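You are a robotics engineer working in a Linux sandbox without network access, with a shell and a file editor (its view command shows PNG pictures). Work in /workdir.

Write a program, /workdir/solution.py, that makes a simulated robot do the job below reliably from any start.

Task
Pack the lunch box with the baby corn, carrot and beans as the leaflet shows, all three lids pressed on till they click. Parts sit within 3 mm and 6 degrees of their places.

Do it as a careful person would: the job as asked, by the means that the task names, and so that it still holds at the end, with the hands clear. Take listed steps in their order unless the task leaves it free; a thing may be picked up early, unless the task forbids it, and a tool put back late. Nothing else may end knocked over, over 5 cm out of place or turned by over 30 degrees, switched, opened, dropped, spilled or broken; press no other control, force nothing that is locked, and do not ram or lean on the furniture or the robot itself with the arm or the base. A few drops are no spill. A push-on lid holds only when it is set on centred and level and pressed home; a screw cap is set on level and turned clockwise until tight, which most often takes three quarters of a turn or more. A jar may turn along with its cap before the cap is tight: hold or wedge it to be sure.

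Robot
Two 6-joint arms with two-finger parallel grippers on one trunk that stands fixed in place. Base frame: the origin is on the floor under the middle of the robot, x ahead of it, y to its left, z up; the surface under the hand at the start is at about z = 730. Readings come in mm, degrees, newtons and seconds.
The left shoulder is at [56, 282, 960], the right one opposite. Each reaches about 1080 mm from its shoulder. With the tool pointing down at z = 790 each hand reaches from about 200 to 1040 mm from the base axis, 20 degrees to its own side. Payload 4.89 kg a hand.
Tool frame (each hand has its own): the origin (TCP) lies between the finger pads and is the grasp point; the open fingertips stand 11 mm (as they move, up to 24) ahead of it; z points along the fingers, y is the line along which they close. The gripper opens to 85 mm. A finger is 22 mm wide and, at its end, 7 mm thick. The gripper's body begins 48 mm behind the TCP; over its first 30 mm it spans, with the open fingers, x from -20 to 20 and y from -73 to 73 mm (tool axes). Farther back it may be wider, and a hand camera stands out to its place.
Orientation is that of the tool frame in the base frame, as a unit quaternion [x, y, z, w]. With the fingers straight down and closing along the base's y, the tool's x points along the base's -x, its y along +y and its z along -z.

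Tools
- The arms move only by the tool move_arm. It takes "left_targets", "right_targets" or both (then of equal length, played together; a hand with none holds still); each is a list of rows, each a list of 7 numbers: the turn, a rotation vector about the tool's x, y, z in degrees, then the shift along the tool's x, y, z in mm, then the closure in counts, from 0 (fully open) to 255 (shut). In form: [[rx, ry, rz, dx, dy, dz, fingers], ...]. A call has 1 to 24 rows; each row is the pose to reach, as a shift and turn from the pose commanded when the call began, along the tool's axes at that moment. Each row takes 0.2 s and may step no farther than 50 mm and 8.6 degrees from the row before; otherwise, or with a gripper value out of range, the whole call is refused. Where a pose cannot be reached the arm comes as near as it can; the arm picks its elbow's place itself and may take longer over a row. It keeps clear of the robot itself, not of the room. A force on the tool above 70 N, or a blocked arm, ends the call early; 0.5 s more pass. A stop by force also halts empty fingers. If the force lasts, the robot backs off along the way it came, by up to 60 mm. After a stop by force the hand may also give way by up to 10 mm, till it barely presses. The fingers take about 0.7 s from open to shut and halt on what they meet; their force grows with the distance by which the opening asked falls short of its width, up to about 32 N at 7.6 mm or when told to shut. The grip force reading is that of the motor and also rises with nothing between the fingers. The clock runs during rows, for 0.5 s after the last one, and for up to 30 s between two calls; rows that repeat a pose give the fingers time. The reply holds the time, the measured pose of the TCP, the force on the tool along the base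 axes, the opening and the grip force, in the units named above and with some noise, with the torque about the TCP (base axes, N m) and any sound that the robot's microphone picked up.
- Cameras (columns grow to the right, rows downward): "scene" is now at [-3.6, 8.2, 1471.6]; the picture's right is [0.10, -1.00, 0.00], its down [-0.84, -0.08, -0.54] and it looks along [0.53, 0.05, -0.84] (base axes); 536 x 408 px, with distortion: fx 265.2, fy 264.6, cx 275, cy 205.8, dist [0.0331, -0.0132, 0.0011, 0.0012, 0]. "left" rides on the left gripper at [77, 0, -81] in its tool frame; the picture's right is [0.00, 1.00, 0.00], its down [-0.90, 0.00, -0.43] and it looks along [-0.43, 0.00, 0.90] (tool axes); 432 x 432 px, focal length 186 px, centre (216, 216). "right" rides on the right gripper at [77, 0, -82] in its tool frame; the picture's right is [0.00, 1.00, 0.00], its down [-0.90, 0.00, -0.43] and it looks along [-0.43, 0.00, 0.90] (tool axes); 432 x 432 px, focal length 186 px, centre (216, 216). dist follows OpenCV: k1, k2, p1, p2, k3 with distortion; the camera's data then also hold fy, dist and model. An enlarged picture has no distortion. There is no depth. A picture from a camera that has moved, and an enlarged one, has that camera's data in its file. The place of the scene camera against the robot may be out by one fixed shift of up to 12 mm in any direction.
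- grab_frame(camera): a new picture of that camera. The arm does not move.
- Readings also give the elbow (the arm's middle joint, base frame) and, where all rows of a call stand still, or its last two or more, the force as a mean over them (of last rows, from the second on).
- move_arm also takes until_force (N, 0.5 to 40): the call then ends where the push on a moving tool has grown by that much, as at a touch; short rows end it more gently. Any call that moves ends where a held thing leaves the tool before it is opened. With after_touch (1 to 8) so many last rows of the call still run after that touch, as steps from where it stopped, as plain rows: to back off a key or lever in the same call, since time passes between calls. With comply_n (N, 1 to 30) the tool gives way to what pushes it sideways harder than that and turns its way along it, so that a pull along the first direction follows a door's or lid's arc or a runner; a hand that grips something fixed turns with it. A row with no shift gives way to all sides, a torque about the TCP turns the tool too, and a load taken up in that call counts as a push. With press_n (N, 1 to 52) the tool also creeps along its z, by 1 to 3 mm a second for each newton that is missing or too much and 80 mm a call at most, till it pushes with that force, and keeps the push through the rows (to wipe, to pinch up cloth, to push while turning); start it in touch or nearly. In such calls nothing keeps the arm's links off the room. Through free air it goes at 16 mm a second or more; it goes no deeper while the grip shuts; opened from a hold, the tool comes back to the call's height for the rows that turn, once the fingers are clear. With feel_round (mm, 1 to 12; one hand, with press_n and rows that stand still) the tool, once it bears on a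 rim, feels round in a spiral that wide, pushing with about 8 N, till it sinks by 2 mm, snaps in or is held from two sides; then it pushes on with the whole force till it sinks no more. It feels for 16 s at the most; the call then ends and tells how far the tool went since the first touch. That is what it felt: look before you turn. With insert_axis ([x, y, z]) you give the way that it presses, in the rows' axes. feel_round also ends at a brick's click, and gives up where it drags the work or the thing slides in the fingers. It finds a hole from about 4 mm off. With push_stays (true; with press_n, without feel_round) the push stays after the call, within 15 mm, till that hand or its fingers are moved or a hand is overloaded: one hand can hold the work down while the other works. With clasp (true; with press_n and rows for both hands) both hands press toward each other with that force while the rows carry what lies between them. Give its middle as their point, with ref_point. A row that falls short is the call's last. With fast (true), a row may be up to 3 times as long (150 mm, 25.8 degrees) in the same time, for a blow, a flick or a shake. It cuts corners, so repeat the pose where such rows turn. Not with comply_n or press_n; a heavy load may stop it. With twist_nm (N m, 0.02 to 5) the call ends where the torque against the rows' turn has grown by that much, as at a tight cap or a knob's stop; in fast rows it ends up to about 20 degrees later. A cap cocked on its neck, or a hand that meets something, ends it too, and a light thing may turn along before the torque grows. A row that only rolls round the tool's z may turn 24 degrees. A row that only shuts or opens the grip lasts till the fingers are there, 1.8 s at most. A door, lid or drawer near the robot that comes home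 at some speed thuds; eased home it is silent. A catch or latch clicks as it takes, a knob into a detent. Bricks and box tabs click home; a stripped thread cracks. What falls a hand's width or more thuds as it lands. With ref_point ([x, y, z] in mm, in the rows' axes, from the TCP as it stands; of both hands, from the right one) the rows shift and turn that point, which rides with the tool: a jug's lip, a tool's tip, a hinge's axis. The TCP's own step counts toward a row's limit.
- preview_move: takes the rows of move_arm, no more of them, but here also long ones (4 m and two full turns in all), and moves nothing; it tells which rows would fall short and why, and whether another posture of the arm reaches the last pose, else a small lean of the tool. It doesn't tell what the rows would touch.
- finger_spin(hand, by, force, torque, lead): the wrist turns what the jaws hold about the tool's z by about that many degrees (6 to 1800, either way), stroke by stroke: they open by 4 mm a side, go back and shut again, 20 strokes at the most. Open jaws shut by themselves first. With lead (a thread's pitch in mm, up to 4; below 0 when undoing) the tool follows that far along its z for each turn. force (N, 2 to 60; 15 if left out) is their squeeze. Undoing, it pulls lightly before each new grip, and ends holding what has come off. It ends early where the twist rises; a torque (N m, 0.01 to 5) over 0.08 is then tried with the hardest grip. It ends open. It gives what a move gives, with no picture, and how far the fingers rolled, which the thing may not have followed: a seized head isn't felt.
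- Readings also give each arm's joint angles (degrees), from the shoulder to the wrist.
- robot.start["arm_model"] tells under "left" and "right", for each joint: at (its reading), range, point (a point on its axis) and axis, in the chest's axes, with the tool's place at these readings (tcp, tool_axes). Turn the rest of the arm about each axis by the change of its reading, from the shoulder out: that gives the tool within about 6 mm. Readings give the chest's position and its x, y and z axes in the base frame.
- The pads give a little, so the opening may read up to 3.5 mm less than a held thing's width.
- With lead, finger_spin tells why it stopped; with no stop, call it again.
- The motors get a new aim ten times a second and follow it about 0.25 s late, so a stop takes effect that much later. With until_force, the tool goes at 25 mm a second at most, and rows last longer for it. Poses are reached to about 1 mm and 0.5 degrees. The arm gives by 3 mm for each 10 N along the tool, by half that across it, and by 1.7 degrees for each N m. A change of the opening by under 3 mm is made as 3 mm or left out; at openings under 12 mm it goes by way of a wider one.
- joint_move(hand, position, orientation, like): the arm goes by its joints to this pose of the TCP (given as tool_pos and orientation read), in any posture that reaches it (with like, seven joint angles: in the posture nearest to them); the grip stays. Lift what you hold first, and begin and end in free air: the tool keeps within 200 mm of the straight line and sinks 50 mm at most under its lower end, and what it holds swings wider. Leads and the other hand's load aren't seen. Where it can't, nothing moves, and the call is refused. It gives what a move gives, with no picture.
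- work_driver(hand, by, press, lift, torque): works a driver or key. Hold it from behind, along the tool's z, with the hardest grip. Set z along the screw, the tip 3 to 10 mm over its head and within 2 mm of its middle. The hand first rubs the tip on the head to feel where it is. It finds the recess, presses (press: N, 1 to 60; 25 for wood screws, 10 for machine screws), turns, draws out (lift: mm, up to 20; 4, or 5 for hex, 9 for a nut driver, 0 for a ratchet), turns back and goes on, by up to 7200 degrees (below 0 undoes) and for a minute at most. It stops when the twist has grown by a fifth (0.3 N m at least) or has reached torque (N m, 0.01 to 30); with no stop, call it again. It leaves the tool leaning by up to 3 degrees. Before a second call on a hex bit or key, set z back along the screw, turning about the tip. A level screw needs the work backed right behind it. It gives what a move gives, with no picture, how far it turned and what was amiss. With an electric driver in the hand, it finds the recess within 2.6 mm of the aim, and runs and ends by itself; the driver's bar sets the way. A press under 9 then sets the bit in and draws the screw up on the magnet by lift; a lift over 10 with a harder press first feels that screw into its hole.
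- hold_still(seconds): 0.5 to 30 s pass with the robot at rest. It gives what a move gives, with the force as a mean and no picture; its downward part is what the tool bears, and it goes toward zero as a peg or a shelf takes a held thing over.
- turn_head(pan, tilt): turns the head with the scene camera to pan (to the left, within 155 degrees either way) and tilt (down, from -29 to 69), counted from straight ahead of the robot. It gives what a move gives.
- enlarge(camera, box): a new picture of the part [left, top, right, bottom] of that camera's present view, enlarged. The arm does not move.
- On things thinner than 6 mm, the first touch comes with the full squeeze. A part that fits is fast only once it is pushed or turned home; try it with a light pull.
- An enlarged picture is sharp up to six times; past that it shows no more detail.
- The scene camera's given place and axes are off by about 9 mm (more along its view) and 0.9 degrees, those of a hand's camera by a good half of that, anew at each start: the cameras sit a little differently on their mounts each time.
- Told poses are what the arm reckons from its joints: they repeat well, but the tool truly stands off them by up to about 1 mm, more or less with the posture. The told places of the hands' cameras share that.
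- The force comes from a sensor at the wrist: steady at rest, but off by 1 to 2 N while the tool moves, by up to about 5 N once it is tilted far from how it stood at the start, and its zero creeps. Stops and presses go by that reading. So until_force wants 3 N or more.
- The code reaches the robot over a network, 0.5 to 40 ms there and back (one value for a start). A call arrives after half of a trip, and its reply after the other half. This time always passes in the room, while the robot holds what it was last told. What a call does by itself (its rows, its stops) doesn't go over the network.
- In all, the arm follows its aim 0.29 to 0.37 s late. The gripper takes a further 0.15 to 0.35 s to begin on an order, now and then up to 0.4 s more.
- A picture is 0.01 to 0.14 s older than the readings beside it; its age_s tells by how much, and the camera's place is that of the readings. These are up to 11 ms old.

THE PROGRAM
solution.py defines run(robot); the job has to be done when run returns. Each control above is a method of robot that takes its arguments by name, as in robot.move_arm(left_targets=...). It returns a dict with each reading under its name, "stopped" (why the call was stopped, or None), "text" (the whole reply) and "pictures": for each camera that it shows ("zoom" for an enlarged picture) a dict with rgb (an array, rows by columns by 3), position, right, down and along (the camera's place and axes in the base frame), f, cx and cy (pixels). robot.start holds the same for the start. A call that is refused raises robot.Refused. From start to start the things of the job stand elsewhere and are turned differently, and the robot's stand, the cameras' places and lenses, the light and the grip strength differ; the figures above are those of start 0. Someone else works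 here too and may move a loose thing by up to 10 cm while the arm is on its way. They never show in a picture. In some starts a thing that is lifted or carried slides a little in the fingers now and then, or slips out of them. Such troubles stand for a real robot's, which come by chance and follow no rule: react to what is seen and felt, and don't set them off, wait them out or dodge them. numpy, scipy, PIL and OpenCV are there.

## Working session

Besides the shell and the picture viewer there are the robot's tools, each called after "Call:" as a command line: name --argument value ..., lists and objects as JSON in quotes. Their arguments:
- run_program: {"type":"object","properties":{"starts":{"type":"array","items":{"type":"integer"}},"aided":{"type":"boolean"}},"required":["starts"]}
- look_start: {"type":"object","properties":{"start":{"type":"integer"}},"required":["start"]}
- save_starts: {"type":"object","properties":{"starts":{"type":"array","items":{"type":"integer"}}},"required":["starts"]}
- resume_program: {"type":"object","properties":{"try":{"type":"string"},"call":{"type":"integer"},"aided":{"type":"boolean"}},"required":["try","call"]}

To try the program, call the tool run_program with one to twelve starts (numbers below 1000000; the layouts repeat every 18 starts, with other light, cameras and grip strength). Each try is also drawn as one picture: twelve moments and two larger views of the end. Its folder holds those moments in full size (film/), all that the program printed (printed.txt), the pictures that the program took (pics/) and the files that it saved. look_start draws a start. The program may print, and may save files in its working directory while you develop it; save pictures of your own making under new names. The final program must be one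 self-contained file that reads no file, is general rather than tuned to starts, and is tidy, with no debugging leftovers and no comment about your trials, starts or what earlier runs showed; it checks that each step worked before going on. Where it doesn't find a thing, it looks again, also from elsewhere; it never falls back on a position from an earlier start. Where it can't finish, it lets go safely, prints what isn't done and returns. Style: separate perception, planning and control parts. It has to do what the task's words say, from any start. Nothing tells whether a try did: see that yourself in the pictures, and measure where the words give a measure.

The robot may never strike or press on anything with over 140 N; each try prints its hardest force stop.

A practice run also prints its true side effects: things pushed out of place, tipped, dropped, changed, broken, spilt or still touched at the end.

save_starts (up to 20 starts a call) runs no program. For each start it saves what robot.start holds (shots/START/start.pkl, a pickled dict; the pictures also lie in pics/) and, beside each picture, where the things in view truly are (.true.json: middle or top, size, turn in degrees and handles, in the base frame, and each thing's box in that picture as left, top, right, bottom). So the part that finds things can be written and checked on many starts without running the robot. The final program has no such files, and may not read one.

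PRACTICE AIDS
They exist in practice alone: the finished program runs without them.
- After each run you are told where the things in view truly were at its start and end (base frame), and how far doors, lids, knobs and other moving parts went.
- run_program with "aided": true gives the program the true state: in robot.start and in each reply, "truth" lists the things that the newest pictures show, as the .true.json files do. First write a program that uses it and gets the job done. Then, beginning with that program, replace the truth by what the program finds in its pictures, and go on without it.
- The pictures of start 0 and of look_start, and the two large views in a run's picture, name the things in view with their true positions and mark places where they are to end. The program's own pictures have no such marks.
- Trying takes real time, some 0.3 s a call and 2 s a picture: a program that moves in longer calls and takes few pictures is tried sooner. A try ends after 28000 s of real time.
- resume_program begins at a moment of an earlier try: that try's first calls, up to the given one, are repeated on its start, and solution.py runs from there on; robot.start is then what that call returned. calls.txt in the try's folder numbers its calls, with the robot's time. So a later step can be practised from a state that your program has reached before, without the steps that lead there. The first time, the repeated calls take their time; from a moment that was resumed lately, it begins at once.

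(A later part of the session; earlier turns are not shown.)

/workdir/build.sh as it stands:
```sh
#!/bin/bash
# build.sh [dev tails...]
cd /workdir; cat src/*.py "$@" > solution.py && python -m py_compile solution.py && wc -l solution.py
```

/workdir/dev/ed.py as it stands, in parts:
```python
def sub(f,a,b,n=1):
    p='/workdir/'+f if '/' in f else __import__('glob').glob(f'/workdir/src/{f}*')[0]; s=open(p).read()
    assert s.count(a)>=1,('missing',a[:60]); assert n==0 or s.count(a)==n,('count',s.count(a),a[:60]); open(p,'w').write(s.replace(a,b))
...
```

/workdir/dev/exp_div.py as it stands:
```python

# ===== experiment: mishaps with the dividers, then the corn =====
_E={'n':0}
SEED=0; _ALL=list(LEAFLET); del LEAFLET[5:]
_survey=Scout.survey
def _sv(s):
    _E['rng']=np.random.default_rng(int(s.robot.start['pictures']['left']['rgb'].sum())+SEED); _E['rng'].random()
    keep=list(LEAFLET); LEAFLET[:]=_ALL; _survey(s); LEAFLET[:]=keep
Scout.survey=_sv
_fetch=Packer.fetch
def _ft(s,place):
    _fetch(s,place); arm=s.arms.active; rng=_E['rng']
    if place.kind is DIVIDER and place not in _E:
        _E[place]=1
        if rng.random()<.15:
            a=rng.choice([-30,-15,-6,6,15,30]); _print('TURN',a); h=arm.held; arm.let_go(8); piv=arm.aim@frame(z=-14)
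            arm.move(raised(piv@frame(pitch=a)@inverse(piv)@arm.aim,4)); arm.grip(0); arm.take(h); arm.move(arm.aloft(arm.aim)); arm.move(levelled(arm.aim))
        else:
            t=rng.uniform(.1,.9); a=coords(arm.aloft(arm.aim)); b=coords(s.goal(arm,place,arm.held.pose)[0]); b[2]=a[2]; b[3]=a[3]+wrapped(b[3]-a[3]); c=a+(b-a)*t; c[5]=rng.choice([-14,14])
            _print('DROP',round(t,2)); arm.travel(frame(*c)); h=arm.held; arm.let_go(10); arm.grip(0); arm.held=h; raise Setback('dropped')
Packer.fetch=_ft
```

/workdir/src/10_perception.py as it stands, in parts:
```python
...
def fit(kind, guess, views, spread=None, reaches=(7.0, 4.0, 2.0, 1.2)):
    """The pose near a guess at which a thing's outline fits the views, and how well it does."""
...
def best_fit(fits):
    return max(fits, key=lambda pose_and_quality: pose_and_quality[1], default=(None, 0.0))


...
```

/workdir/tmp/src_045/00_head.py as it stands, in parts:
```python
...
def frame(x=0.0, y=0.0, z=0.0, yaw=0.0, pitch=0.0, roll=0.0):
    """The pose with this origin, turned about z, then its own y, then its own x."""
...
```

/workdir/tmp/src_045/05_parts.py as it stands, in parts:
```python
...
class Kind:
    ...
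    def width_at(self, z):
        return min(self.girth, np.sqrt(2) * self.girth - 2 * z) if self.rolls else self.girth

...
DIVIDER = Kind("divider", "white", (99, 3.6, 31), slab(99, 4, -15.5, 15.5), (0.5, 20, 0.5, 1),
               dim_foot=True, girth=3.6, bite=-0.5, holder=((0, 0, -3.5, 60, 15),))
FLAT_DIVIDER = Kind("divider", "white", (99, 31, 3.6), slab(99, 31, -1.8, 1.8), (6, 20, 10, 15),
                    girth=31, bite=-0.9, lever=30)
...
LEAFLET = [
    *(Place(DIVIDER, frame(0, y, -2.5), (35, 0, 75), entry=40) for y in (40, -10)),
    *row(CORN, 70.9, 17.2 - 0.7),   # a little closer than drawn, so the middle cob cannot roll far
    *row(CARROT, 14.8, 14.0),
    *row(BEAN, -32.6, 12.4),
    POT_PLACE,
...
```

```bash
cd /workdir && cat src/30_control.py
```

```text
# ----------------------------------------------------------------------------------- control

CRUISE_Z = 845.0        # at this height a hand and its load pass over everything on the board
WRIST_RANGE = 163.0
PRESS_LIMIT = 52.0
HAND_GAP = 40.0         # two hands on one divider are this far apart along it


class Arm:
    """One arm with its gripper and camera. Keeps track of the pose last commanded."""

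    def __init__(self, robot, side):
        self.robot, self.side = robot, side
        self.reply = robot.start
        self.aim = self.pose
        self.counts = self.to_counts(self.width)
        self.held = None        # a Thing, with its pose in the hand's frame
        self.held_width = 0.0
        self.clicks = 0
        model = robot.start["arm_model"][side]
        self.shoulder = np.array(model["point"][0][:2])
        self.sign = np.sign(self.shoulder[1])
        self.arm_offset = np.subtract(model["point"][1], model["point"][0]) @ model["axis"][1]
        self.picture = robot.start["pictures"][side]
        self.told_mount = inverse(self.pose) @ camera_pose(self.picture)
        self.mount = self.told_mount
        self.gains = rough_balance(self.picture)

    def reading(self, name):
        return self.reply[f"{self.side}_{name}"]

    @property
    def pose(self):
        tool = frame(*self.reading("tool_pos"))
        tool[:3, :3] = Rotation.from_quat(self.reading("orientation")).as_matrix()
        return tool @ UPRIGHT

    @property
    def width(self):
        return self.reading("gripper_width")

    @property
    def push(self):
        return self.reading("ft_force")[2]

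    @property
    def load_gone(self):
        return self.held and (self.width < self.held_width - 2 or self.reading("gripper_force") < 1.5)

    @property
    def cruise(self):
        """The height for crossing the board; a load that may have turned unseen is carried higher."""
        if self.held and (self.held.kind is DIVIDER or self.held.quality < FAIR_FIT):
            return max(CRUISE_Z, RIM_Z + 37 + self.held.kind.overhang)
        return CRUISE_Z

    @staticmethod
    def to_counts(width):
        return int(np.clip(round(255 * (1 - width / FULL_OPENING)), 0, 255))

    def view(self, points=None):
        """A new picture from the hand's camera, enlarged to show these points."""
        window = None if points is None else View(self.picture, self.pose, self.mount).window(points)
        if window is None:
            picture = self.robot.grab_frame(camera=self.side)["pictures"][self.side]
        else:
            picture = self.robot.enlarge(camera=self.side, box=window)["pictures"]["zoom"]
        hand = camera_pose(picture) @ inverse(self.told_mount)
        hand[:3, 3] = self.pose[:3, 3]
        view = View(picture, hand, self.mount, self.gains)
        for shape in finger_shapes(self.width):
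            view.hide(apply(hand, shape))
        return view

    def heading(self, pose):
        """The hand's yaw at this place when the wrist is in the middle of its range."""
        dx, dy = pose[:2, 3] - self.shoulder
        skew = np.arcsin(np.clip(self.arm_offset / np.hypot(dx, dy), -1, 1))
        return np.degrees(np.arctan2(dy, dx) - skew)

    def wrist_turn(self, pose):
        return wrapped(coords(pose)[3] - self.heading(pose))

    def strain(self, pose):
        """A cost for how near a pose brings the wrist to the end of its range."""
        share = abs(self.wrist_turn(pose)) / WRIST_RANGE
        return 0.5 * share ** 2 if share < 1 else np.inf

    def handiest(self, pose):
        """This pose or its half turn, whichever the wrist comes to more easily."""
        return min(pose, pose @ HALF_TURN, key=lambda hand: self.strain(hand)
                   + abs(self.wrist_turn(hand) - self.wrist_turn(self.aim)) / 180)

    def targets(self, poses):
        rows, last = [], np.zeros(3)
        for pose in poses:
            step = UPRIGHT @ inverse(self.aim) @ pose @ UPRIGHT
            turn = Rotation.from_matrix(step[:3, :3]).as_rotvec(degrees=True)
            if np.linalg.norm(turn - last) > 180:
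                turn *= 1 - 360 / np.linalg.norm(turn)
            rows.append([*turn.tolist(), *step[:3, 3].tolist(), self.counts])
            last = turn
        return {f"{self.side}_targets": rows}

    def path(self, poses, step=48.0, turn=8.4):
        """Row poses through these poses, slower at each corner and within the wrist's range."""
        corners = [coords(pose) for pose in (self.aim, *poses)]
        for corner, pose in zip(corners, (self.aim, *poses)):
            corner[3] = self.heading(pose) + self.wrist_turn(pose)
        rows = []
        for a, b in zip(corners, corners[1:]):
            length = max(np.linalg.norm((b - a)[:3]) / step, np.abs(b - a)[3:].sum() / turn)
            weights = [1.0] if length < 0.4 else [0.35] + [1.0] * int(np.ceil(length - 0.7)) + [0.35]
            if length > 1e-3:
                rows += [frame(*(a + (b - a) * share)) for share in np.cumsum(weights) / sum(weights)]
        return rows or [poses[-1]]

    def can_reach(self, *poses):
        preview = self.robot.preview_move(**self.targets(self.path(poses, step=400, turn=60)))
        return "every row is in reach" in preview["text"]

    def play(self, poses, **options):
        """Goes through the poses, a row each. Tells whether a touch that was asked for came."""
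        for first in range(0, len(poses), 24):
            batch = poses[first:first + 24]
            self.reply = self.robot.move_arm(**self.targets(batch), **options)
            start, self.aim = self.aim, batch[-1]
            self.clicks += bool(re.search("heard:.*(snap|click)", self.reply["text"]))
            stop = self.reply["stopped"]
            if stop and "row's line" in stop:
                way = (self.aim - start)[:3, 3]
                short = (self.aim - self.pose)[:3, 3] @ way / max(way @ way, 1e-9)
                self.aim = frame(*-short * way) @ self.aim
                return True
            if stop or "out of reach" in self.reply["text"]:
                self.aim = self.pose
                if stop and "as was asked" in stop:
                    return True
                raise Setback(stop or f"the {self.side} hand cannot reach there")
        return False

    def move(self, *poses, width=None, step=48.0):
        """Moves through free air, and draws the tracked aim toward where the hand has come."""
        if width is not None:
            self.counts = self.to_counts(width)
        self.play(self.path(poses, step) + [poses[-1]])
        self.aim = self.aim @ frame(*coords(inverse(self.aim) @ self.pose) / 2)

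    def aloft(self, pose):
        return at_height(pose, max(pose[2, 3], self.cruise))

    def travel(self, goal, width=None):
        """Goes up, across and down; the fingers change their opening only once they are up."""
        start = self.aloft(self.aim)
        if width is not None and self.aim[2, 3] < self.cruise - 3:
            self.move(start)
        self.move(start, self.aloft(goal), goal, width=width)

    def park(self, far=False):
        """Takes the hand aside; far aside if the other one has to reach across."""
        x, y, z = (640, 600, 1150) if far else (480, 440, 1030)
        self.travel(frame(x, y * self.sign, z))

    def grip(self, width):
        self.counts = self.to_counts(width)
        self.play([self.aim])

    def take(self, thing):
        self.held, self.held_width = thing, self.width

    def let_go(self, by=LET_GO):
        self.held = None
        self.grip(self.width + by)

    def probe(self, depth, step=1.5, force=3.5):
        """Goes straight down till it touches; tells how much of the depth was left."""
        floor = self.aim[2, 3] - depth
        depths = np.linspace(0, depth, int(max(np.ceil(depth / step), 1)) + 1)[1:]
        self.play([raised(self.aim, -down) for down in depths], until_force=force)
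        return self.pose[2, 3] - floor

    def settle(self, goal):
        """Comes back to a pose from a little aside till the hand stops very near to it."""
        close_enough, aside = np.array([0.2, 0.2, 9, 0.13, 0.3, 0.3]), np.array([9, 9, 0, 4, 2, 2])
        for patience in np.linspace(1, 1.8, 12):
            miss = coords(inverse(goal) @ self.pose)
            off = abs(miss) > close_enough * patience
            if not off.any():
                return
            aim = self.aim @ frame(*(-0.7 * miss * off))
            self.play([raised(aim @ frame(*(aside * off * patience)), 8), aim, aim])

    def rub(self, radius):
        """Circles, wider and wider, while it bears lightly on what it touches."""
        centre = raised(self.aim, -1.0)
        radii, angles = np.linspace(0.5, radius, 21), np.arange(21) * np.radians(50)
        spiral = [centre @ frame(r * np.cos(a), r * np.sin(a)) for r, a in zip(radii, angles)]
        self.play([centre, *spiral, centre])

    def sweep(self, stroke):
        """Makes a stroke, unless the fingers do not get down to where it begins."""
        turn = inverse(stroke.start) @ self.handiest(stroke.start)
        self.travel(raised(stroke.start @ turn, 45), width=stroke.opening)
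        turn = frame(0, (self.width - stroke.opening) / (-2 if stroke.bears else 2)) @ turn
        start, end = stroke.start @ turn, stroke.end @ turn
        self.settle(raised(start, 45))
        if self.probe(41, step=3) > 2:
            return
        self.probe(4 + 3 * stroke.bears, step=1, force=3)
        short = self.pose[2, 3] - start[2, 3]
        self.play([raised(self.aim, -0.9 if stroke.bears else 0.9 * (short > 0.8))])
        goal = at_height(end @ inverse(self.pose) @ self.aim, self.aim[2, 3])
        if stroke.brisk:
            self.play(self.path([goal], step=8))
            return
        self.play(self.path([goal], step=1.5, turn=2), until_force=8)
        for _ in range(2):
            if apart(self.pose, end) > 0.45:
                self.play([frame(*np.clip((end - self.pose)[:2, 3], -1, 1)) @ self.aim])
        if not stroke.bears:
            self.play([frame(*-0.8 * stroke.end[:2, 1]) @ self.aim])

    def press(self):
        """Pushes down harder and harder till there is a click, and eases off again."""
        start, clicks, rest = self.aim, self.clicks, self.push
        for depth in np.arange(2.5, 30, 2.5):
            self.play([raised(start, -depth)])
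            if self.clicks > clicks or self.push - rest > PRESS_LIMIT:
                break
        with suppress(Setback):     # the robot may take the lid that stays behind for a lost load
            self.move(raised(start, 5), step=8)


class Arms:
    """The two arms, of which one works while the other stands aside."""

    def __init__(self, robot):
        self.left, self.right = Arm(robot, "left"), Arm(robot, "right")
        self.active = self.left

    @property
    def idle(self):
        return self.right if self.active is self.left else self.left

    def use(self, arm, far=False):
        if arm is not self.active:
            self.active.park(far)
            self.active = arm
        return arm

    def hand_over(self, meeting):
        """Stands up a divider that is held by its edges: the other hand takes it by its faces."""
        giver, taker = self.active, self.idle
        given = giver.held.pose[:3, 3]
        taken = np.array([given[0] + HAND_GAP, 0, -DIVIDER.bite - fingertip(DIVIDER.girth)])
        give, take = (meeting @ frame(roll=-45 * arm.sign) @ frame(*-hold)
                      for arm, hold in ((giver, given), (taker, taken)))
        giver.travel(raised(levelled(give), 20))
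        giver.move(give)
        try:
            taker.travel(take @ frame(z=60), width=24)
            taker.move(take, step=12)
            taker.grip(0)
            if not DIVIDER.girth - 2 < taker.width < 15:
                taker.grip(24)
                taker.move(take @ frame(z=60))
                raise Setback("the other hand missed the divider")
            giver.let_go(8)
            taker.grip(0)
            taker.take(Thing(DIVIDER, frame(*taken)))
            self.active = taker
            giver.move(give @ frame(z=60))
        finally:
            self.idle.park()
```

```bash
cd /workdir && cat dev/ed.py && awk 'length>108 {print FILENAME": "FNR": "$0}' src/*.py
```

```text
def sub(f,a,b,n=1):
    p='/workdir/'+f if '/' in f else __import__('glob').glob(f'/workdir/src/{f}*')[0]; s=open(p).read()
    assert s.count(a)>=1,('missing',a[:60]); assert n==0 or s.count(a)==n,('count',s.count(a),a[:60]); open(p,'w').write(s.replace(a,b))
def between(f,a,b,new):
    p='/workdir/'+f if '/' in f else __import__('glob').glob(f'/workdir/src/{f}*')[0]; s=open(p).read()
    i=s.index(a); j=s.index(b,i+1) if b else len(s); open(p,'w').write(s[:i]+new+s[j:])
src/05_parts.py: 104:             return [(0, 0, z, self.size[0], self.width_at(z)) for z in np.linspace(0.2, 0.5, 4) * self.girth]
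src/20_planning.py: 159:     options = [(DIVIDER if roll % 180 else FLAT_DIVIDER, plate @ frame(roll=roll)) for roll in range(0, 360, 90)]
src/40_task.py: 199:         pose, quality = best_fit(fit(FLAT_DIVIDER, rough, views, (10, 10, 10, 15, 15, 15)) for rough in roughs)
```

```bash
cd /workdir && cat > dev/e51.py <<'EOF'
from ed import *
sub('05','''            return [(0, 0, z, self.size[0], self.width_at(z)) for z in np.linspace(0.2, 0.5, 4) * self.girth]
''','''            heights = np.linspace(0.2, 0.5, 4) * self.girth
            return [(0, 0, z, self.size[0], self.width_at(z)) for z in heights]
''')
sub('20','''    options = [(DIVIDER if roll % 180 else FLAT_DIVIDER, plate @ frame(roll=roll)) for roll in range(0, 360, 90)]
''','''    options = [(DIVIDER if roll % 180 else FLAT_DIVIDER, plate @ frame(roll=roll))
               for roll in range(0, 360, 90)]
''')
sub('40','''        pose, quality = best_fit(fit(FLAT_DIVIDER, rough, views, (10, 10, 10, 15, 15, 15)) for rough in roughs)
''','''        spread = (10, 10, 10, 15, 15, 15)
        pose, quality = best_fit(fit(FLAT_DIVIDER, rough, views, spread) for rough in roughs)
''')
sub('dev/exp_div.py','t=rng.uniform(.1,.9)','t=rng.uniform(.65,1.15)')
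sub('dev/exp_div.py','rng.random()<.15','rng.random()<0')
sub('dev/exp_div.py','del LEAFLET[5:]','del LEAFLET[2:]')
EOF
cd dev && python e51.py; cd .. && awk 'length>108 {print FILENAME": "FNR": "$0}' src/*.py; ./build.sh dev/logtail.py dev/exp_div.py
```

```text
1980 solution.py
```

Call:
run_program --starts '[20,21,22,23,24,25,26,27,28,29,30,31]'

```text
start 20: the program ran to its end; ended at 298 s after 250 calls; force stops 0; side effects: none; picture: runs/049_start20/film.png
truly, at the start (base frame, mm): divider middle [597.0, -45.0, 757.0], turned 0.0 degrees; divider middle [597.0, -195.0, 757.0], turned 0.0 degrees; baby corn cob middle [642.0, 231.0, 749.0], turned 56.0 degrees; carrot baton middle [632.0, 125.0, 748.0], turned -70.0 degrees; trimmed bean middle [440.0, 259.0, 747.0], turned 2.0 degrees; baby corn cob middle [551.0, 137.0, 749.0], turned -149.0 degrees; carrot baton middle [534.0, 285.0, 747.0], turned -111.0 degrees; trimmed bean middle [377.0, 207.0, 747.0], turned 12.0 degrees; baby corn cob middle [697.0, 7.0, 737.0], turned 79.0 degrees; carrot baton middle [343.0, -81.0, 748.0], turned -68.0 degrees; trimmed bean middle [434.0, 148.0, 747.0], turned -35.0 degrees; sauce pot middle [339.0, -217.0, 753.0], turned 109.0 degrees; short chopstick middle [365.0, -395.0, 754.0], turned -90.0 degrees; short chopstick middle [405.0, -395.0, 754.0], turned -90.0 degrees; sauce pot lid middle [453.0, -370.0, 748.0], turned -90.0 degrees; lunch box lid middle [613.0, -395.0, 752.0], turned -90.0 degrees
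truly, at the end (base frame, mm): divider middle [473.0, -130.0, 761.0], turned 90.0 degrees; divider middle [474.0, -79.0, 761.0], turned 90.0 degrees; baby corn cob middle [642.0, 231.0, 749.0], turned 56.0 degrees; carrot baton middle [632.0, 125.0, 748.0], turned -70.0 degrees; trimmed bean middle [440.0, 259.0, 747.0], turned 2.0 degrees; baby corn cob middle [551.0, 137.0, 749.0], turned -149.0 degrees; carrot baton middle [534.0, 285.0, 747.0], turned -111.0 degrees; trimmed bean middle [377.0, 207.0, 747.0], turned 12.0 degrees; baby corn cob middle [697.0, 7.0, 737.0], turned 79.0 degrees; carrot baton middle [343.0, -81.0, 748.0], turned -68.0 degrees; trimmed bean middle [434.0, 148.0, 747.0], turned -35.0 degrees; sauce pot middle [339.0, -217.0, 753.0], turned 109.0 degrees; short chopstick middle [365.0, -395.0, 754.0], turned -90.0 degrees; short chopstick middle [405.0, -395.0, 754.0], turned -90.0 degrees; sauce pot lid middle [453.0, -370.0, 748.0], turned -90.0 degrees; lunch box lid middle [613.0, -395.0, 752.0], turned -90.0 degrees
DROP 0.92
83 row 5 (right): the held thing left the tool
DROP 0.65
138 dropped
182 the divider has to be taken afresh
204 row 8 (left): the held thing left the tool
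250 The lunch box is packed and all three lids clicked.

start 21: the program ran to its end; ended at 259 s after 236 calls; force stops 0; side effects: none; picture: runs/049_start21/film.png
truly, at the start (base frame, mm): divider middle [747.0, 105.0, 757.0], turned 0.0 degrees; divider middle [747.0, -45.0, 757.0], turned 0.0 degrees; baby corn cob middle [735.0, 405.0, 749.0], turned -122.0 degrees; carrot baton middle [541.0, 232.0, 748.0], turned -103.0 degrees; trimmed bean middle [512.0, 310.0, 747.0], turned 32.0 degrees; baby corn cob middle [843.0, 415.0, 743.0], turned 39.0 degrees; carrot baton middle [776.0, 311.0, 748.0], turned -144.0 degrees; trimmed bean middle [522.0, 415.0, 747.0], turned 156.0 degrees; baby corn cob middle [646.0, 176.0, 749.0], turned -144.0 degrees; carrot baton middle [487.0, 92.0, 748.0], turned 89.0 degrees; trimmed bean middle [608.0, 445.0, 744.0], turned 102.0 degrees; sauce pot middle [490.0, 4.0, 753.0], turned 0.0 degrees; short chopstick middle [515.0, -245.0, 754.0], turned -90.0 degrees; short chopstick middle [555.0, -245.0, 754.0], turned -90.0 degrees; sauce pot lid middle [603.0, -220.0, 748.0], turned -90.0 degrees; lunch box lid middle [792.0, -319.0, 752.0], turned 68.0 degrees
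truly, at the end (base frame, mm): divider middle [622.0, 20.0, 761.0], turned -90.0 degrees; divider middle [623.0, 70.0, 761.0], turned -90.0 degrees; baby corn cob middle [735.0, 405.0, 749.0], turned -122.0 degrees; carrot baton middle [541.0, 232.0, 748.0], turned -103.0 degrees; trimmed bean middle [512.0, 310.0, 747.0], turned 32.0 degrees; baby corn cob middle [843.0, 415.0, 743.0], turned 39.0 degrees; carrot baton middle [776.0, 311.0, 748.0], turned -144.0 degrees; trimmed bean middle [522.0, 415.0, 747.0], turned 156.0 degrees; baby corn cob middle [646.0, 176.0, 749.0], turned -144.0 degrees; carrot baton middle [487.0, 92.0, 748.0], turned 89.0 degrees; trimmed bean middle [608.0, 445.0, 744.0], turned 102.0 degrees; sauce pot middle [490.0, 4.0, 753.0], turned 0.0 degrees; short chopstick middle [515.0, -245.0, 754.0], turned -90.0 degrees; short chopstick middle [555.0, -245.0, 754.0], turned -90.0 degrees; sauce pot lid middle [603.0, -220.0, 748.0], turned -90.0 degrees; lunch box lid middle [792.0, -319.0, 752.0], turned 68.0 degrees
DROP 0.97
88 row 5 (right): the held thing left the tool
DROP 0.84
143 dropped
190 the divider has to be taken afresh
236 The lunch box is packed and all three lids clicked.

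start 22: the program ran to its end; ended at 240 s after 193 calls; force stops 0; side effects: none; picture: runs/049_start22/film.png
truly, at the start (base frame, mm): divider middle [547.0, 55.0, 757.0], turned 0.0 degrees; divider middle [547.0, -95.0, 757.0], turned 0.0 degrees; baby corn cob middle [537.0, 362.0, 749.0], turned 106.0 degrees; carrot baton middle [604.0, 278.0, 748.0], turned -98.0 degrees; trimmed bean middle [430.0, 394.0, 744.0], turned 96.0 degrees; baby corn cob middle [352.0, 213.0, 749.0], turned 59.0 degrees; carrot baton middle [553.0, 199.0, 748.0], turned -118.0 degrees; trimmed bean middle [630.0, 381.0, 735.0], turned -88.0 degrees; baby corn cob middle [289.0, -46.0, 749.0], turned 82.0 degrees; carrot baton middle [636.0, 135.0, 744.0], turned -116.0 degrees; trimmed bean middle [331.0, 349.0, 747.0], turned -29.0 degrees; sauce pot middle [329.0, -138.0, 753.0], turned -84.0 degrees; short chopstick middle [315.0, -295.0, 754.0], turned -90.0 degrees; short chopstick middle [355.0, -295.0, 754.0], turned -90.0 degrees; sauce pot lid middle [403.0, -270.0, 748.0], turned -90.0 degrees; lunch box lid middle [588.0, -378.0, 752.0], turned -113.0 degrees
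truly, at the end (base frame, mm): divider middle [423.0, 20.0, 761.0], turned 90.0 degrees; divider middle [423.0, -30.0, 761.0], turned 90.0 degrees; baby corn cob middle [537.0, 362.0, 749.0], turned 106.0 degrees; carrot baton middle [604.0, 278.0, 748.0], turned -98.0 degrees; trimmed bean middle [430.0, 394.0, 744.0], turned 96.0 degrees; baby corn cob middle [352.0, 213.0, 749.0], turned 59.0 degrees; carrot baton middle [553.0, 199.0, 748.0], turned -118.0 degrees; trimmed bean middle [630.0, 381.0, 735.0], turned -88.0 degrees; baby corn cob middle [289.0, -46.0, 749.0], turned 82.0 degrees; carrot baton middle [636.0, 135.0, 744.0], turned -116.0 degrees; trimmed bean middle [331.0, 349.0, 747.0], turned -29.0 degrees; sauce pot middle [329.0, -138.0, 753.0], turned -84.0 degrees; short chopstick middle [315.0, -295.0, 754.0], turned -90.0 degrees; short chopstick middle [355.0, -295.0, 754.0], turned -90.0 degrees; sauce pot lid middle [403.0, -270.0, 748.0], turned -90.0 degrees; lunch box lid middle [588.0, -378.0, 752.0], turned -113.0 degrees
DROP 0.83
86 dropped
DROP 1.12
148 dropped
193 The lunch box is packed and all three lids clicked.

start 23: the program ran to its end; ended at 324 s after 312 calls; force stops 0; side effects: none; picture: runs/049_start23/film.png
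truly, at the start (base frame, mm): divider middle [747.0, 55.0, 757.0], turned 0.0 degrees; divider middle [747.0, -95.0, 757.0], turned 0.0 degrees; baby corn cob middle [809.0, 243.0, 749.0], turned 85.0 degrees; carrot baton middle [756.0, 395.0, 745.0], turned -112.0 degrees; trimmed bean middle [748.0, 237.0, 747.0], turned -121.0 degrees; baby corn cob middle [512.0, 390.0, 737.0], turned 4.0 degrees; carrot baton middle [652.0, 369.0, 748.0], turned -46.0 degrees; trimmed bean middle [602.0, 141.0, 747.0], turned -169.0 degrees; baby corn cob middle [523.0, 282.0, 749.0], turned 81.0 degrees; carrot baton middle [476.0, 73.0, 745.0], turned -72.0 degrees; trimmed bean middle [794.0, -17.0, 747.0], turned -45.0 degrees; sauce pot middle [513.0, -115.0, 753.0], turned -47.0 degrees; short chopstick middle [515.0, -295.0, 754.0], turned -90.0 degrees; short chopstick middle [555.0, -295.0, 754.0], turned -90.0 degrees; sauce pot lid middle [603.0, -270.0, 748.0], turned -90.0 degrees; lunch box lid middle [765.0, -341.0, 752.0], turned -83.0 degrees
truly, at the end (base frame, mm): divider middle [623.0, 20.0, 761.0], turned -90.0 degrees; divider middle [623.0, -31.0, 761.0], turned -90.0 degrees; baby corn cob middle [809.0, 243.0, 749.0], turned 85.0 degrees; carrot baton middle [755.0, 395.0, 745.0], turned -112.0 degrees; trimmed bean middle [748.0, 237.0, 747.0], turned -121.0 degrees; baby corn cob middle [512.0, 390.0, 737.0], turned 4.0 degrees; carrot baton middle [652.0, 369.0, 748.0], turned -46.0 degrees; trimmed bean middle [602.0, 141.0, 747.0], turned -169.0 degrees; baby corn cob middle [523.0, 282.0, 749.0], turned 81.0 degrees; carrot baton middle [476.0, 73.0, 745.0], turned -72.0 degrees; trimmed bean middle [794.0, -17.0, 747.0], turned -45.0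 degrees; sauce pot middle [513.0, -115.0, 753.0], turned -47.0 degrees; short chopstick middle [515.0, -295.0, 754.0], turned -90.0 degrees; short chopstick middle [555.0, -295.0, 754.0], turned -90.0 degrees; sauce pot lid middle [603.0, -270.0, 748.0], turned -90.0 degrees; lunch box lid middle [765.0, -341.0, 752.0], turned -83.0 degrees
DROP 0.92
104 dropped
DROP 1.04
221 dropped
240 row 1 (right): the held thing left the tool
264 the divider has to be taken afresh
312 The lunch box is packed and all three lids clicked.

start 24: the program ran to its end; ended at 245 s after 206 calls; force stops 0; side effects: none; picture: runs/049_start24/film.png
truly, at the start (base frame, mm): divider middle [597.0, 5.0, 757.0], turned 0.0 degrees; divider middle [597.0, -145.0, 757.0], turned 0.0 degrees; baby corn cob middle [701.0, 161.0, 737.0], turned -124.0 degrees; carrot baton middle [411.0, 107.0, 748.0], turned 86.0 degrees; trimmed bean middle [346.0, 159.0, 747.0], turned -44.0 degrees; baby corn cob middle [656.0, -100.0, 749.0], turned 73.0 degrees; carrot baton middle [497.0, 332.0, 748.0], turned 103.0 degrees; trimmed bean middle [601.0, 325.0, 747.0], turned -17.0 degrees; baby corn cob middle [647.0, 24.0, 749.0], turned 123.0 degrees; carrot baton middle [480.0, 111.0, 748.0], turned 82.0 degrees; trimmed bean middle [320.0, 28.0, 735.0], turned 86.0 degrees; sauce pot middle [372.0, -165.0, 753.0], turned 88.0 degrees; short chopstick middle [365.0, -345.0, 754.0], turned -90.0 degrees; short chopstick middle [405.0, -345.0, 754.0], turned -90.0 degrees; sauce pot lid middle [453.0, -320.0, 748.0], turned -90.0 degrees; lunch box lid middle [600.0, -397.0, 752.0], turned 85.0 degrees
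truly, at the end (base frame, mm): divider middle [473.0, -30.0, 761.0], turned -90.0 degrees; divider middle [473.0, -80.0, 761.0], turned 90.0 degrees; baby corn cob middle [701.0, 161.0, 737.0], turned -124.0 degrees; carrot baton middle [411.0, 107.0, 748.0], turned 86.0 degrees; trimmed bean middle [346.0, 159.0, 747.0], turned -44.0 degrees; baby corn cob middle [656.0, -100.0, 749.0], turned 73.0 degrees; carrot baton middle [497.0, 332.0, 748.0], turned 103.0 degrees; trimmed bean middle [601.0, 325.0, 747.0], turned -17.0 degrees; baby corn cob middle [647.0, 24.0, 749.0], turned 123.0 degrees; carrot baton middle [480.0, 111.0, 748.0], turned 82.0 degrees; trimmed bean middle [320.0, 28.0, 735.0], turned 86.0 degrees; sauce pot middle [372.0, -165.0, 753.0], turned 88.0 degrees; short chopstick middle [365.0, -345.0, 754.0], turned -90.0 degrees; short chopstick middle [405.0, -345.0, 754.0], turned -90.0 degrees; sauce pot lid middle [453.0, -320.0, 748.0], turned -90.0 degrees; lunch box lid middle [600.0, -397.0, 752.0], turned 85.0 degrees
DROP 1.15
90 dropped
DROP 1.01
151 dropped
206 The lunch box is packed and all three lids clicked.

start 25: the program ran to its end; ended at 329 s after 298 calls; force stops 0; side effects: none; picture: runs/049_start25/film.png
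truly, at the start (base frame, mm): divider middle [547.0, 55.0, 757.0], turned 0.0 degrees; divider middle [547.0, -95.0, 757.0], turned 0.0 degrees; baby corn cob middle [309.0, 147.0, 749.0], turned -160.0 degrees; carrot baton middle [444.0, 358.0, 748.0], turned 99.0 degrees; trimmed bean middle [548.0, 196.0, 747.0], turned -170.0 degrees; baby corn cob middle [604.0, 18.0, 749.0], turned -134.0 degrees; carrot baton middle [633.0, 378.0, 736.0], turned 131.0 degrees; trimmed bean middle [509.0, 356.0, 747.0], turned -35.0 degrees; baby corn cob middle [586.0, 146.0, 749.0], turned -3.0 degrees; carrot baton middle [288.0, -8.0, 748.0], turned -83.0 degrees; trimmed bean middle [304.0, 410.0, 735.0], turned -151.0 degrees; sauce pot middle [285.0, -134.0, 753.0], turned 53.0 degrees; short chopstick middle [315.0, -295.0, 754.0], turned -90.0 degrees; short chopstick middle [355.0, -295.0, 754.0], turned -90.0 degrees; sauce pot lid middle [403.0, -270.0, 748.0], turned -90.0 degrees; lunch box lid middle [563.0, -295.0, 752.0], turned -90.0 degrees
truly, at the end (base frame, mm): divider middle [423.0, 20.0, 761.0], turned -90.0 degrees; divider middle [423.0, -30.0, 761.0], turned -90.0 degrees; baby corn cob middle [309.0, 147.0, 749.0], turned -160.0 degrees; carrot baton middle [444.0, 358.0, 748.0], turned 99.0 degrees; trimmed bean middle [548.0, 196.0, 747.0], turned -170.0 degrees; baby corn cob middle [604.0, 18.0, 749.0], turned -134.0 degrees; carrot baton middle [633.0, 378.0, 736.0], turned 131.0 degrees; trimmed bean middle [509.0, 356.0, 747.0], turned -35.0 degrees; baby corn cob middle [586.0, 146.0, 749.0], turned -3.0 degrees; carrot baton middle [288.0, -8.0, 748.0], turned -83.0 degrees; trimmed bean middle [304.0, 410.0, 735.0], turned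 -151.0 degrees; sauce pot middle [285.0, -134.0, 753.0], turned 53.0 degrees; short chopstick middle [315.0, -295.0, 754.0], turned -90.0 degrees; short chopstick middle [355.0, -295.0, 754.0], turned -90.0 degrees; sauce pot lid middle [403.0, -270.0, 748.0], turned -90.0 degrees; lunch box lid middle [563.0, -295.0, 752.0], turned -90.0 degrees
DROP 1.07
88 dropped
114 row 1 (left): the held thing left the tool
DROP 0.91
178 dropped
250 the divider has to be taken afresh
298 The lunch box is packed and all three lids clicked.

start 26: the program ran to its end; ended at 487 s after 619 calls; force stops 0; side effects: none; picture: runs/049_start26/film.png
truly, at the start (base frame, mm): divider middle [697.0, 55.0, 757.0], turned 0.0 degrees; divider middle [697.0, -95.0, 757.0], turned 0.0 degrees; baby corn cob middle [724.0, 414.0, 737.0], turned 160.0 degrees; carrot baton middle [446.0, 363.0, 748.0], turned 16.0 degrees; trimmed bean middle [624.0, 337.0, 747.0], turned -79.0 degrees; baby corn cob middle [677.0, 235.0, 749.0], turned 152.0 degrees; carrot baton middle [780.0, 283.0, 746.0], turned 169.0 degrees; trimmed bean middle [536.0, 206.0, 747.0], turned 13.0 degrees; baby corn cob middle [477.0, 280.0, 749.0], turned 16.0 degrees; carrot baton middle [668.0, 25.0, 748.0], turned -85.0 degrees; trimmed bean middle [449.0, 77.0, 747.0], turned -37.0 degrees; sauce pot middle [436.0, -46.0, 753.0], turned -180.0 degrees; short chopstick middle [465.0, -295.0, 754.0], turned -90.0 degrees; short chopstick middle [505.0, -295.0, 754.0], turned -90.0 degrees; sauce pot lid middle [553.0, -270.0, 748.0], turned -90.0 degrees; lunch box lid middle [713.0, -295.0, 752.0], turned -90.0 degrees
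truly, at the end (base frame, mm): divider middle [575.0, 22.0, 761.0], turned 90.0 degrees; divider middle [568.0, -18.0, 760.0], turned 129.0 degrees; baby corn cob middle [724.0, 414.0, 737.0], turned 160.0 degrees; carrot baton middle [446.0, 363.0, 748.0], turned 16.0 degrees; trimmed bean middle [624.0, 337.0, 747.0], turned -79.0 degrees; baby corn cob middle [677.0, 235.0, 749.0], turned 152.0 degrees; carrot baton middle [781.0, 283.0, 746.0], turned 169.0 degrees; trimmed bean middle [536.0, 206.0, 747.0], turned 13.0 degrees; baby corn cob middle [477.0, 280.0, 749.0], turned 16.0 degrees; carrot baton middle [668.0, 25.0, 748.0], turned -85.0 degrees; trimmed bean middle [449.0, 77.0, 747.0], turned -37.0 degrees; sauce pot middle [436.0, -46.0, 753.0], turned -180.0 degrees; short chopstick middle [465.0, -295.0, 754.0], turned -90.0 degrees; short chopstick middle [505.0, -295.0, 754.0], turned -90.0 degrees; sauce pot lid middle [553.0, -270.0, 748.0], turned -90.0 degrees; lunch box lid middle [713.0, -295.0, 752.0], turned -90.0 degrees
DROP 0.84
115 dropped
DROP 0.75
200 dropped
220 the fingers missed the divider
249 the fingers missed the divider
280 the fingers missed the divider
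310 the fingers missed the divider
341 the fingers missed the divider
370 the fingers missed the divider
401 the fingers missed the divider
432 the fingers missed the divider
463 the fingers missed the divider
493 the fingers missed the divider
524 the fingers missed the divider
555 the fingers missed the divider
585 the fingers missed the divider
616 Giving up: the fingers missed the divider
619 Not done: divider

start 27: the program ran to its end; ended at 287 s after 270 calls; force stops 0; side effects: none; picture: runs/049_start27/film.png
truly, at the start (base frame, mm): divider middle [597.0, 155.0, 757.0], turned 0.0 degrees; divider middle [597.0, 5.0, 757.0], turned 0.0 degrees; baby corn cob middle [681.0, 401.0, 746.0], turned -22.0 degrees; carrot baton middle [632.0, 311.0, 748.0], turned -136.0 degrees; trimmed bean middle [314.0, 352.0, 735.0], turned -70.0 degrees; baby corn cob middle [451.0, 263.0, 749.0], turned 159.0 degrees; carrot baton middle [680.0, 142.0, 746.0], turned 10.0 degrees; trimmed bean middle [409.0, 522.0, 735.0], turned -3.0 degrees; baby corn cob middle [627.0, 22.0, 749.0], turned -98.0 degrees; carrot baton middle [458.0, 363.0, 748.0], turned -11.0 degrees; trimmed bean middle [390.0, -34.0, 747.0], turned -87.0 degrees; sauce pot middle [453.0, -85.0, 753.0], turned -90.0 degrees; short chopstick middle [365.0, -195.0, 754.0], turned -90.0 degrees; short chopstick middle [405.0, -195.0, 754.0], turned -90.0 degrees; sauce pot lid middle [453.0, -170.0, 748.0], turned -90.0 degrees; lunch box lid middle [613.0, -195.0, 752.0], turned -90.0 degrees
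truly, at the end (base frame, mm): divider middle [473.0, 120.0, 761.0], turned -90.0 degrees; divider middle [473.0, 69.0, 761.0], turned 90.0 degrees; baby corn cob middle [681.0, 401.0, 746.0], turned -22.0 degrees; carrot baton middle [632.0, 311.0, 748.0], turned -136.0 degrees; trimmed bean middle [314.0, 352.0, 735.0], turned -70.0 degrees; baby corn cob middle [451.0, 263.0, 749.0], turned 159.0 degrees; carrot baton middle [681.0, 142.0, 746.0], turned 10.0 degrees; trimmed bean middle [409.0, 522.0, 735.0], turned -3.0 degrees; baby corn cob middle [627.0, 22.0, 749.0], turned -98.0 degrees; carrot baton middle [458.0, 363.0, 748.0], turned -11.0 degrees; trimmed bean middle [390.0, -34.0, 747.0], turned -87.0 degrees; sauce pot middle [453.0, -85.0, 753.0], turned -90.0 degrees; short chopstick middle [365.0, -195.0, 754.0], turned -90.0 degrees; short chopstick middle [405.0, -195.0, 754.0], turned -90.0 degrees; sauce pot lid middle [453.0, -170.0, 748.0], turned -90.0 degrees; lunch box lid middle [613.0, -195.0, 752.0], turned -90.0 degrees
DROP 0.85
88 dropped
DROP 0.91
201 dropped
233 the divider has to be taken afresh
270 The lunch box is packed and all three lids clicked.

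start 28: the program ran to its end; ended at 269 s after 262 calls; force stops 0; side effects: none; picture: runs/049_start28/film.png
truly, at the start (base frame, mm): divider middle [597.0, 155.0, 757.0], turned 0.0 degrees; divider middle [597.0, 5.0, 757.0], turned 0.0 degrees; baby corn cob middle [558.0, 389.0, 749.0], turned 172.0 degrees; carrot baton middle [616.0, 490.0, 745.0], turned -134.0 degrees; trimmed bean middle [491.0, 482.0, 747.0], turned 57.0 degrees; baby corn cob middle [359.0, 209.0, 749.0], turned -6.0 degrees; carrot baton middle [342.0, 478.0, 748.0], turned 56.0 degrees; trimmed bean middle [662.0, 190.0, 747.0], turned -140.0 degrees; baby corn cob middle [403.0, 449.0, 749.0], turned -95.0 degrees; carrot baton middle [682.0, 373.0, 746.0], turned 165.0 degrees; trimmed bean middle [402.0, 313.0, 747.0], turned 138.0 degrees; sauce pot middle [339.0, 65.0, 753.0], turned -15.0 degrees; short chopstick middle [365.0, -195.0, 754.0], turned -90.0 degrees; short chopstick middle [405.0, -195.0, 754.0], turned -90.0 degrees; sauce pot lid middle [453.0, -170.0, 748.0], turned -90.0 degrees; lunch box lid middle [607.0, -244.0, 752.0], turned 92.0 degrees
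truly, at the end (base frame, mm): divider middle [471.0, 70.0, 761.0], turned 90.0 degrees; divider middle [471.0, 120.0, 761.0], turned -90.0 degrees; baby corn cob middle [558.0, 389.0, 749.0], turned 173.0 degrees; carrot baton middle [616.0, 490.0, 745.0], turned -134.0 degrees; trimmed bean middle [491.0, 482.0, 746.0], turned 57.0 degrees; baby corn cob middle [359.0, 209.0, 749.0], turned -6.0 degrees; carrot baton middle [342.0, 478.0, 748.0], turned 56.0 degrees; trimmed bean middle [662.0, 190.0, 747.0], turned -140.0 degrees; baby corn cob middle [403.0, 449.0, 749.0], turned -95.0 degrees; carrot baton middle [683.0, 373.0, 746.0], turned 165.0 degrees; trimmed bean middle [402.0, 313.0, 747.0], turned 138.0 degrees; sauce pot middle [339.0, 65.0, 753.0], turned -15.0 degrees; short chopstick middle [365.0, -195.0, 754.0], turned -90.0 degrees; short chopstick middle [405.0, -195.0, 754.0], turned -90.0 degrees; sauce pot lid middle [453.0, -170.0, 748.0], turned -90.0 degrees; lunch box lid middle [607.0, -244.0, 752.0], turned 92.0 degrees
DROP 0.99
97 dropped
DROP 1.04
218 dropped
262 The lunch box is packed and all three lids clicked.

start 29: the program ran to its end; ended at 295 s after 264 calls; force stops 0; side effects: none; picture: runs/049_start29/film.png
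truly, at the start (base frame, mm): divider middle [697.0, 105.0, 757.0], turned 0.0 degrees; divider middle [697.0, -45.0, 757.0], turned 0.0 degrees; baby corn cob middle [527.0, 405.0, 749.0], turned 175.0 degrees; carrot baton middle [474.0, 195.0, 748.0], turned 136.0 degrees; trimmed bean middle [714.0, 327.0, 747.0], turned -176.0 degrees; baby corn cob middle [764.0, 278.0, 749.0], turned 26.0 degrees; carrot baton middle [655.0, 252.0, 748.0], turned -120.0 degrees; trimmed bean middle [413.0, 298.0, 735.0], turned 107.0 degrees; baby corn cob middle [717.0, 446.0, 737.0], turned -165.0 degrees; carrot baton middle [559.0, 442.0, 736.0], turned 4.0 degrees; trimmed bean middle [438.0, 10.0, 747.0], turned 28.0 degrees; sauce pot middle [790.0, 36.0, 748.0], turned 99.0 degrees; short chopstick middle [465.0, -245.0, 754.0], turned -90.0 degrees; short chopstick middle [505.0, -245.0, 754.0], turned -90.0 degrees; sauce pot lid middle [548.0, -267.0, 748.0], turned 79.0 degrees; lunch box lid middle [713.0, -245.0, 752.0], turned -90.0 degrees
truly, at the end (base frame, mm): divider middle [573.0, 70.0, 761.0], turned -90.0 degrees; divider middle [574.0, 20.0, 761.0], turned -90.0 degrees; baby corn cob middle [527.0, 405.0, 749.0], turned 175.0 degrees; carrot baton middle [474.0, 195.0, 748.0], turned 136.0 degrees; trimmed bean middle [714.0, 327.0, 747.0], turned -176.0 degrees; baby corn cob middle [764.0, 278.0, 749.0], turned 26.0 degrees; carrot baton middle [655.0, 252.0, 748.0], turned -120.0 degrees; trimmed bean middle [413.0, 298.0, 735.0], turned 107.0 degrees; baby corn cob middle [717.0, 446.0, 737.0], turned -165.0 degrees; carrot baton middle [559.0, 442.0, 736.0], turned 4.0 degrees; trimmed bean middle [438.0, 10.0, 747.0], turned 28.0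 degrees; sauce pot middle [790.0, 36.0, 748.0], turned 99.0 degrees; short chopstick middle [465.0, -245.0, 754.0], turned -90.0 degrees; short chopstick middle [505.0, -245.0, 754.0], turned -90.0 degrees; sauce pot lid middle [548.0, -267.0, 748.0], turned 79.0 degrees; lunch box lid middle [713.0, -245.0, 752.0], turned -90.0 degrees
DROP 1.04
106 dropped
DROP 0.99
168 dropped
264 The lunch box is packed and all three lids clicked.

start 30: the program ran to its end; ended at 306 s after 253 calls; force stops 0; side effects: none; picture: runs/049_start30/film.png
truly, at the start (base frame, mm): divider middle [747.0, 105.0, 757.0], turned 0.0 degrees; divider middle [747.0, -45.0, 757.0], turned 0.0 degrees; baby corn cob middle [730.0, 356.0, 749.0], turned -79.0 degrees; carrot baton middle [468.0, 412.0, 736.0], turned 80.0 degrees; trimmed bean middle [796.0, 216.0, 747.0], turned -7.0 degrees; baby corn cob middle [767.0, 478.0, 737.0], turned 150.0 degrees; carrot baton middle [551.0, 446.0, 736.0], turned 3.0 degrees; trimmed bean middle [563.0, 342.0, 747.0], turned 112.0 degrees; baby corn cob middle [676.0, 454.0, 743.0], turned 103.0 degrees; carrot baton middle [559.0, 224.0, 748.0], turned 37.0 degrees; trimmed bean middle [812.0, 157.0, 747.0], turned -11.0 degrees; sauce pot middle [508.0, -5.0, 753.0], turned -15.0 degrees; short chopstick middle [515.0, -245.0, 754.0], turned -90.0 degrees; short chopstick middle [555.0, -245.0, 754.0], turned -90.0 degrees; sauce pot lid middle [601.0, -313.0, 748.0], turned 5.0 degrees; lunch box lid middle [776.0, -311.0, 752.0], turned -92.0 degrees
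truly, at the end (base frame, mm): divider middle [622.0, 69.0, 761.0], turned 90.0 degrees; divider middle [623.0, 20.0, 761.0], turned 90.0 degrees; baby corn cob middle [730.0, 356.0, 749.0], turned -79.0 degrees; carrot baton middle [468.0, 412.0, 736.0], turned 80.0 degrees; trimmed bean middle [796.0, 216.0, 747.0], turned -7.0 degrees; baby corn cob middle [767.0, 478.0, 737.0], turned 150.0 degrees; carrot baton middle [551.0, 446.0, 736.0], turned 3.0 degrees; trimmed bean middle [563.0, 342.0, 747.0], turned 112.0 degrees; baby corn cob middle [676.0, 454.0, 743.0], turned 103.0 degrees; carrot baton middle [559.0, 224.0, 748.0], turned 37.0 degrees; trimmed bean middle [812.0, 157.0, 747.0], turned -11.0 degrees; sauce pot middle [508.0, -5.0, 753.0], turned -15.0 degrees; short chopstick middle [515.0, -245.0, 754.0], turned -90.0 degrees; short chopstick middle [555.0, -245.0, 754.0], turned -90.0 degrees; sauce pot lid middle [601.0, -313.0, 748.0], turned 5.0 degrees; lunch box lid middle [776.0, -311.0, 752.0], turned -92.0 degrees
DROP 1.11
84 dropped
109 the fingers could not get at the divider
DROP 1.1
169 dropped
204 the divider has to be taken afresh
253 The lunch box is packed and all three lids clicked.

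start 31: the program ran to its end; ended at 325 s after 341 calls; force stops 0; side effects: none; picture: runs/049_start31/film.png
truly, at the start (base frame, mm): divider middle [647.0, 105.0, 757.0], turned 0.0 degrees; divider middle [647.0, -45.0, 757.0], turned 0.0 degrees; baby corn cob middle [509.0, 250.0, 749.0], turned 94.0 degrees; carrot baton middle [410.0, 448.0, 743.0], turned -35.0 degrees; trimmed bean middle [369.0, 220.0, 735.0], turned 102.0 degrees; baby corn cob middle [582.0, 168.0, 749.0], turned -171.0 degrees; carrot baton middle [408.0, 128.0, 748.0], turned -162.0 degrees; trimmed bean middle [601.0, 50.0, 747.0], turned -97.0 degrees; baby corn cob middle [614.0, 426.0, 749.0], turned 15.0 degrees; carrot baton middle [512.0, 351.0, 748.0], turned 83.0 degrees; trimmed bean middle [441.0, 350.0, 747.0], turned 40.0 degrees; sauce pot middle [402.0, -65.0, 753.0], turned -28.0 degrees; short chopstick middle [415.0, -245.0, 754.0], turned -90.0 degrees; short chopstick middle [455.0, -245.0, 754.0], turned -90.0 degrees; sauce pot lid middle [503.0, -220.0, 748.0], turned -90.0 degrees; lunch box lid middle [664.0, -222.0, 752.0], turned -86.0 degrees
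truly, at the end (base frame, mm): divider middle [525.0, 20.0, 761.0], turned 94.0 degrees; divider middle [522.0, 69.0, 761.0], turned 94.0 degrees; baby corn cob middle [509.0, 250.0, 749.0], turned 94.0 degrees; carrot baton middle [410.0, 448.0, 743.0], turned -35.0 degrees; trimmed bean middle [369.0, 220.0, 735.0], turned 102.0 degrees; baby corn cob middle [582.0, 168.0, 749.0], turned -171.0 degrees; carrot baton middle [408.0, 128.0, 748.0], turned -161.0 degrees; trimmed bean middle [601.0, 50.0, 747.0], turned -97.0 degrees; baby corn cob middle [614.0, 426.0, 749.0], turned 15.0 degrees; carrot baton middle [512.0, 351.0, 748.0], turned 83.0 degrees; trimmed bean middle [441.0, 350.0, 747.0], turned 40.0 degrees; sauce pot middle [402.0, -65.0, 753.0], turned -27.0 degrees; short chopstick middle [415.0, -245.0, 754.0], turned -90.0 degrees; short chopstick middle [455.0, -245.0, 754.0], turned -90.0 degrees; sauce pot lid middle [503.0, -220.0, 748.0], turned -90.0 degrees; lunch box lid middle [664.0, -222.0, 752.0], turned -86.0 degrees
DROP 0.82
101 dropped
DROP 0.66
219 dropped
292 the divider has to be taken afresh
341 The lunch box is packed and all three lids clicked.
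```

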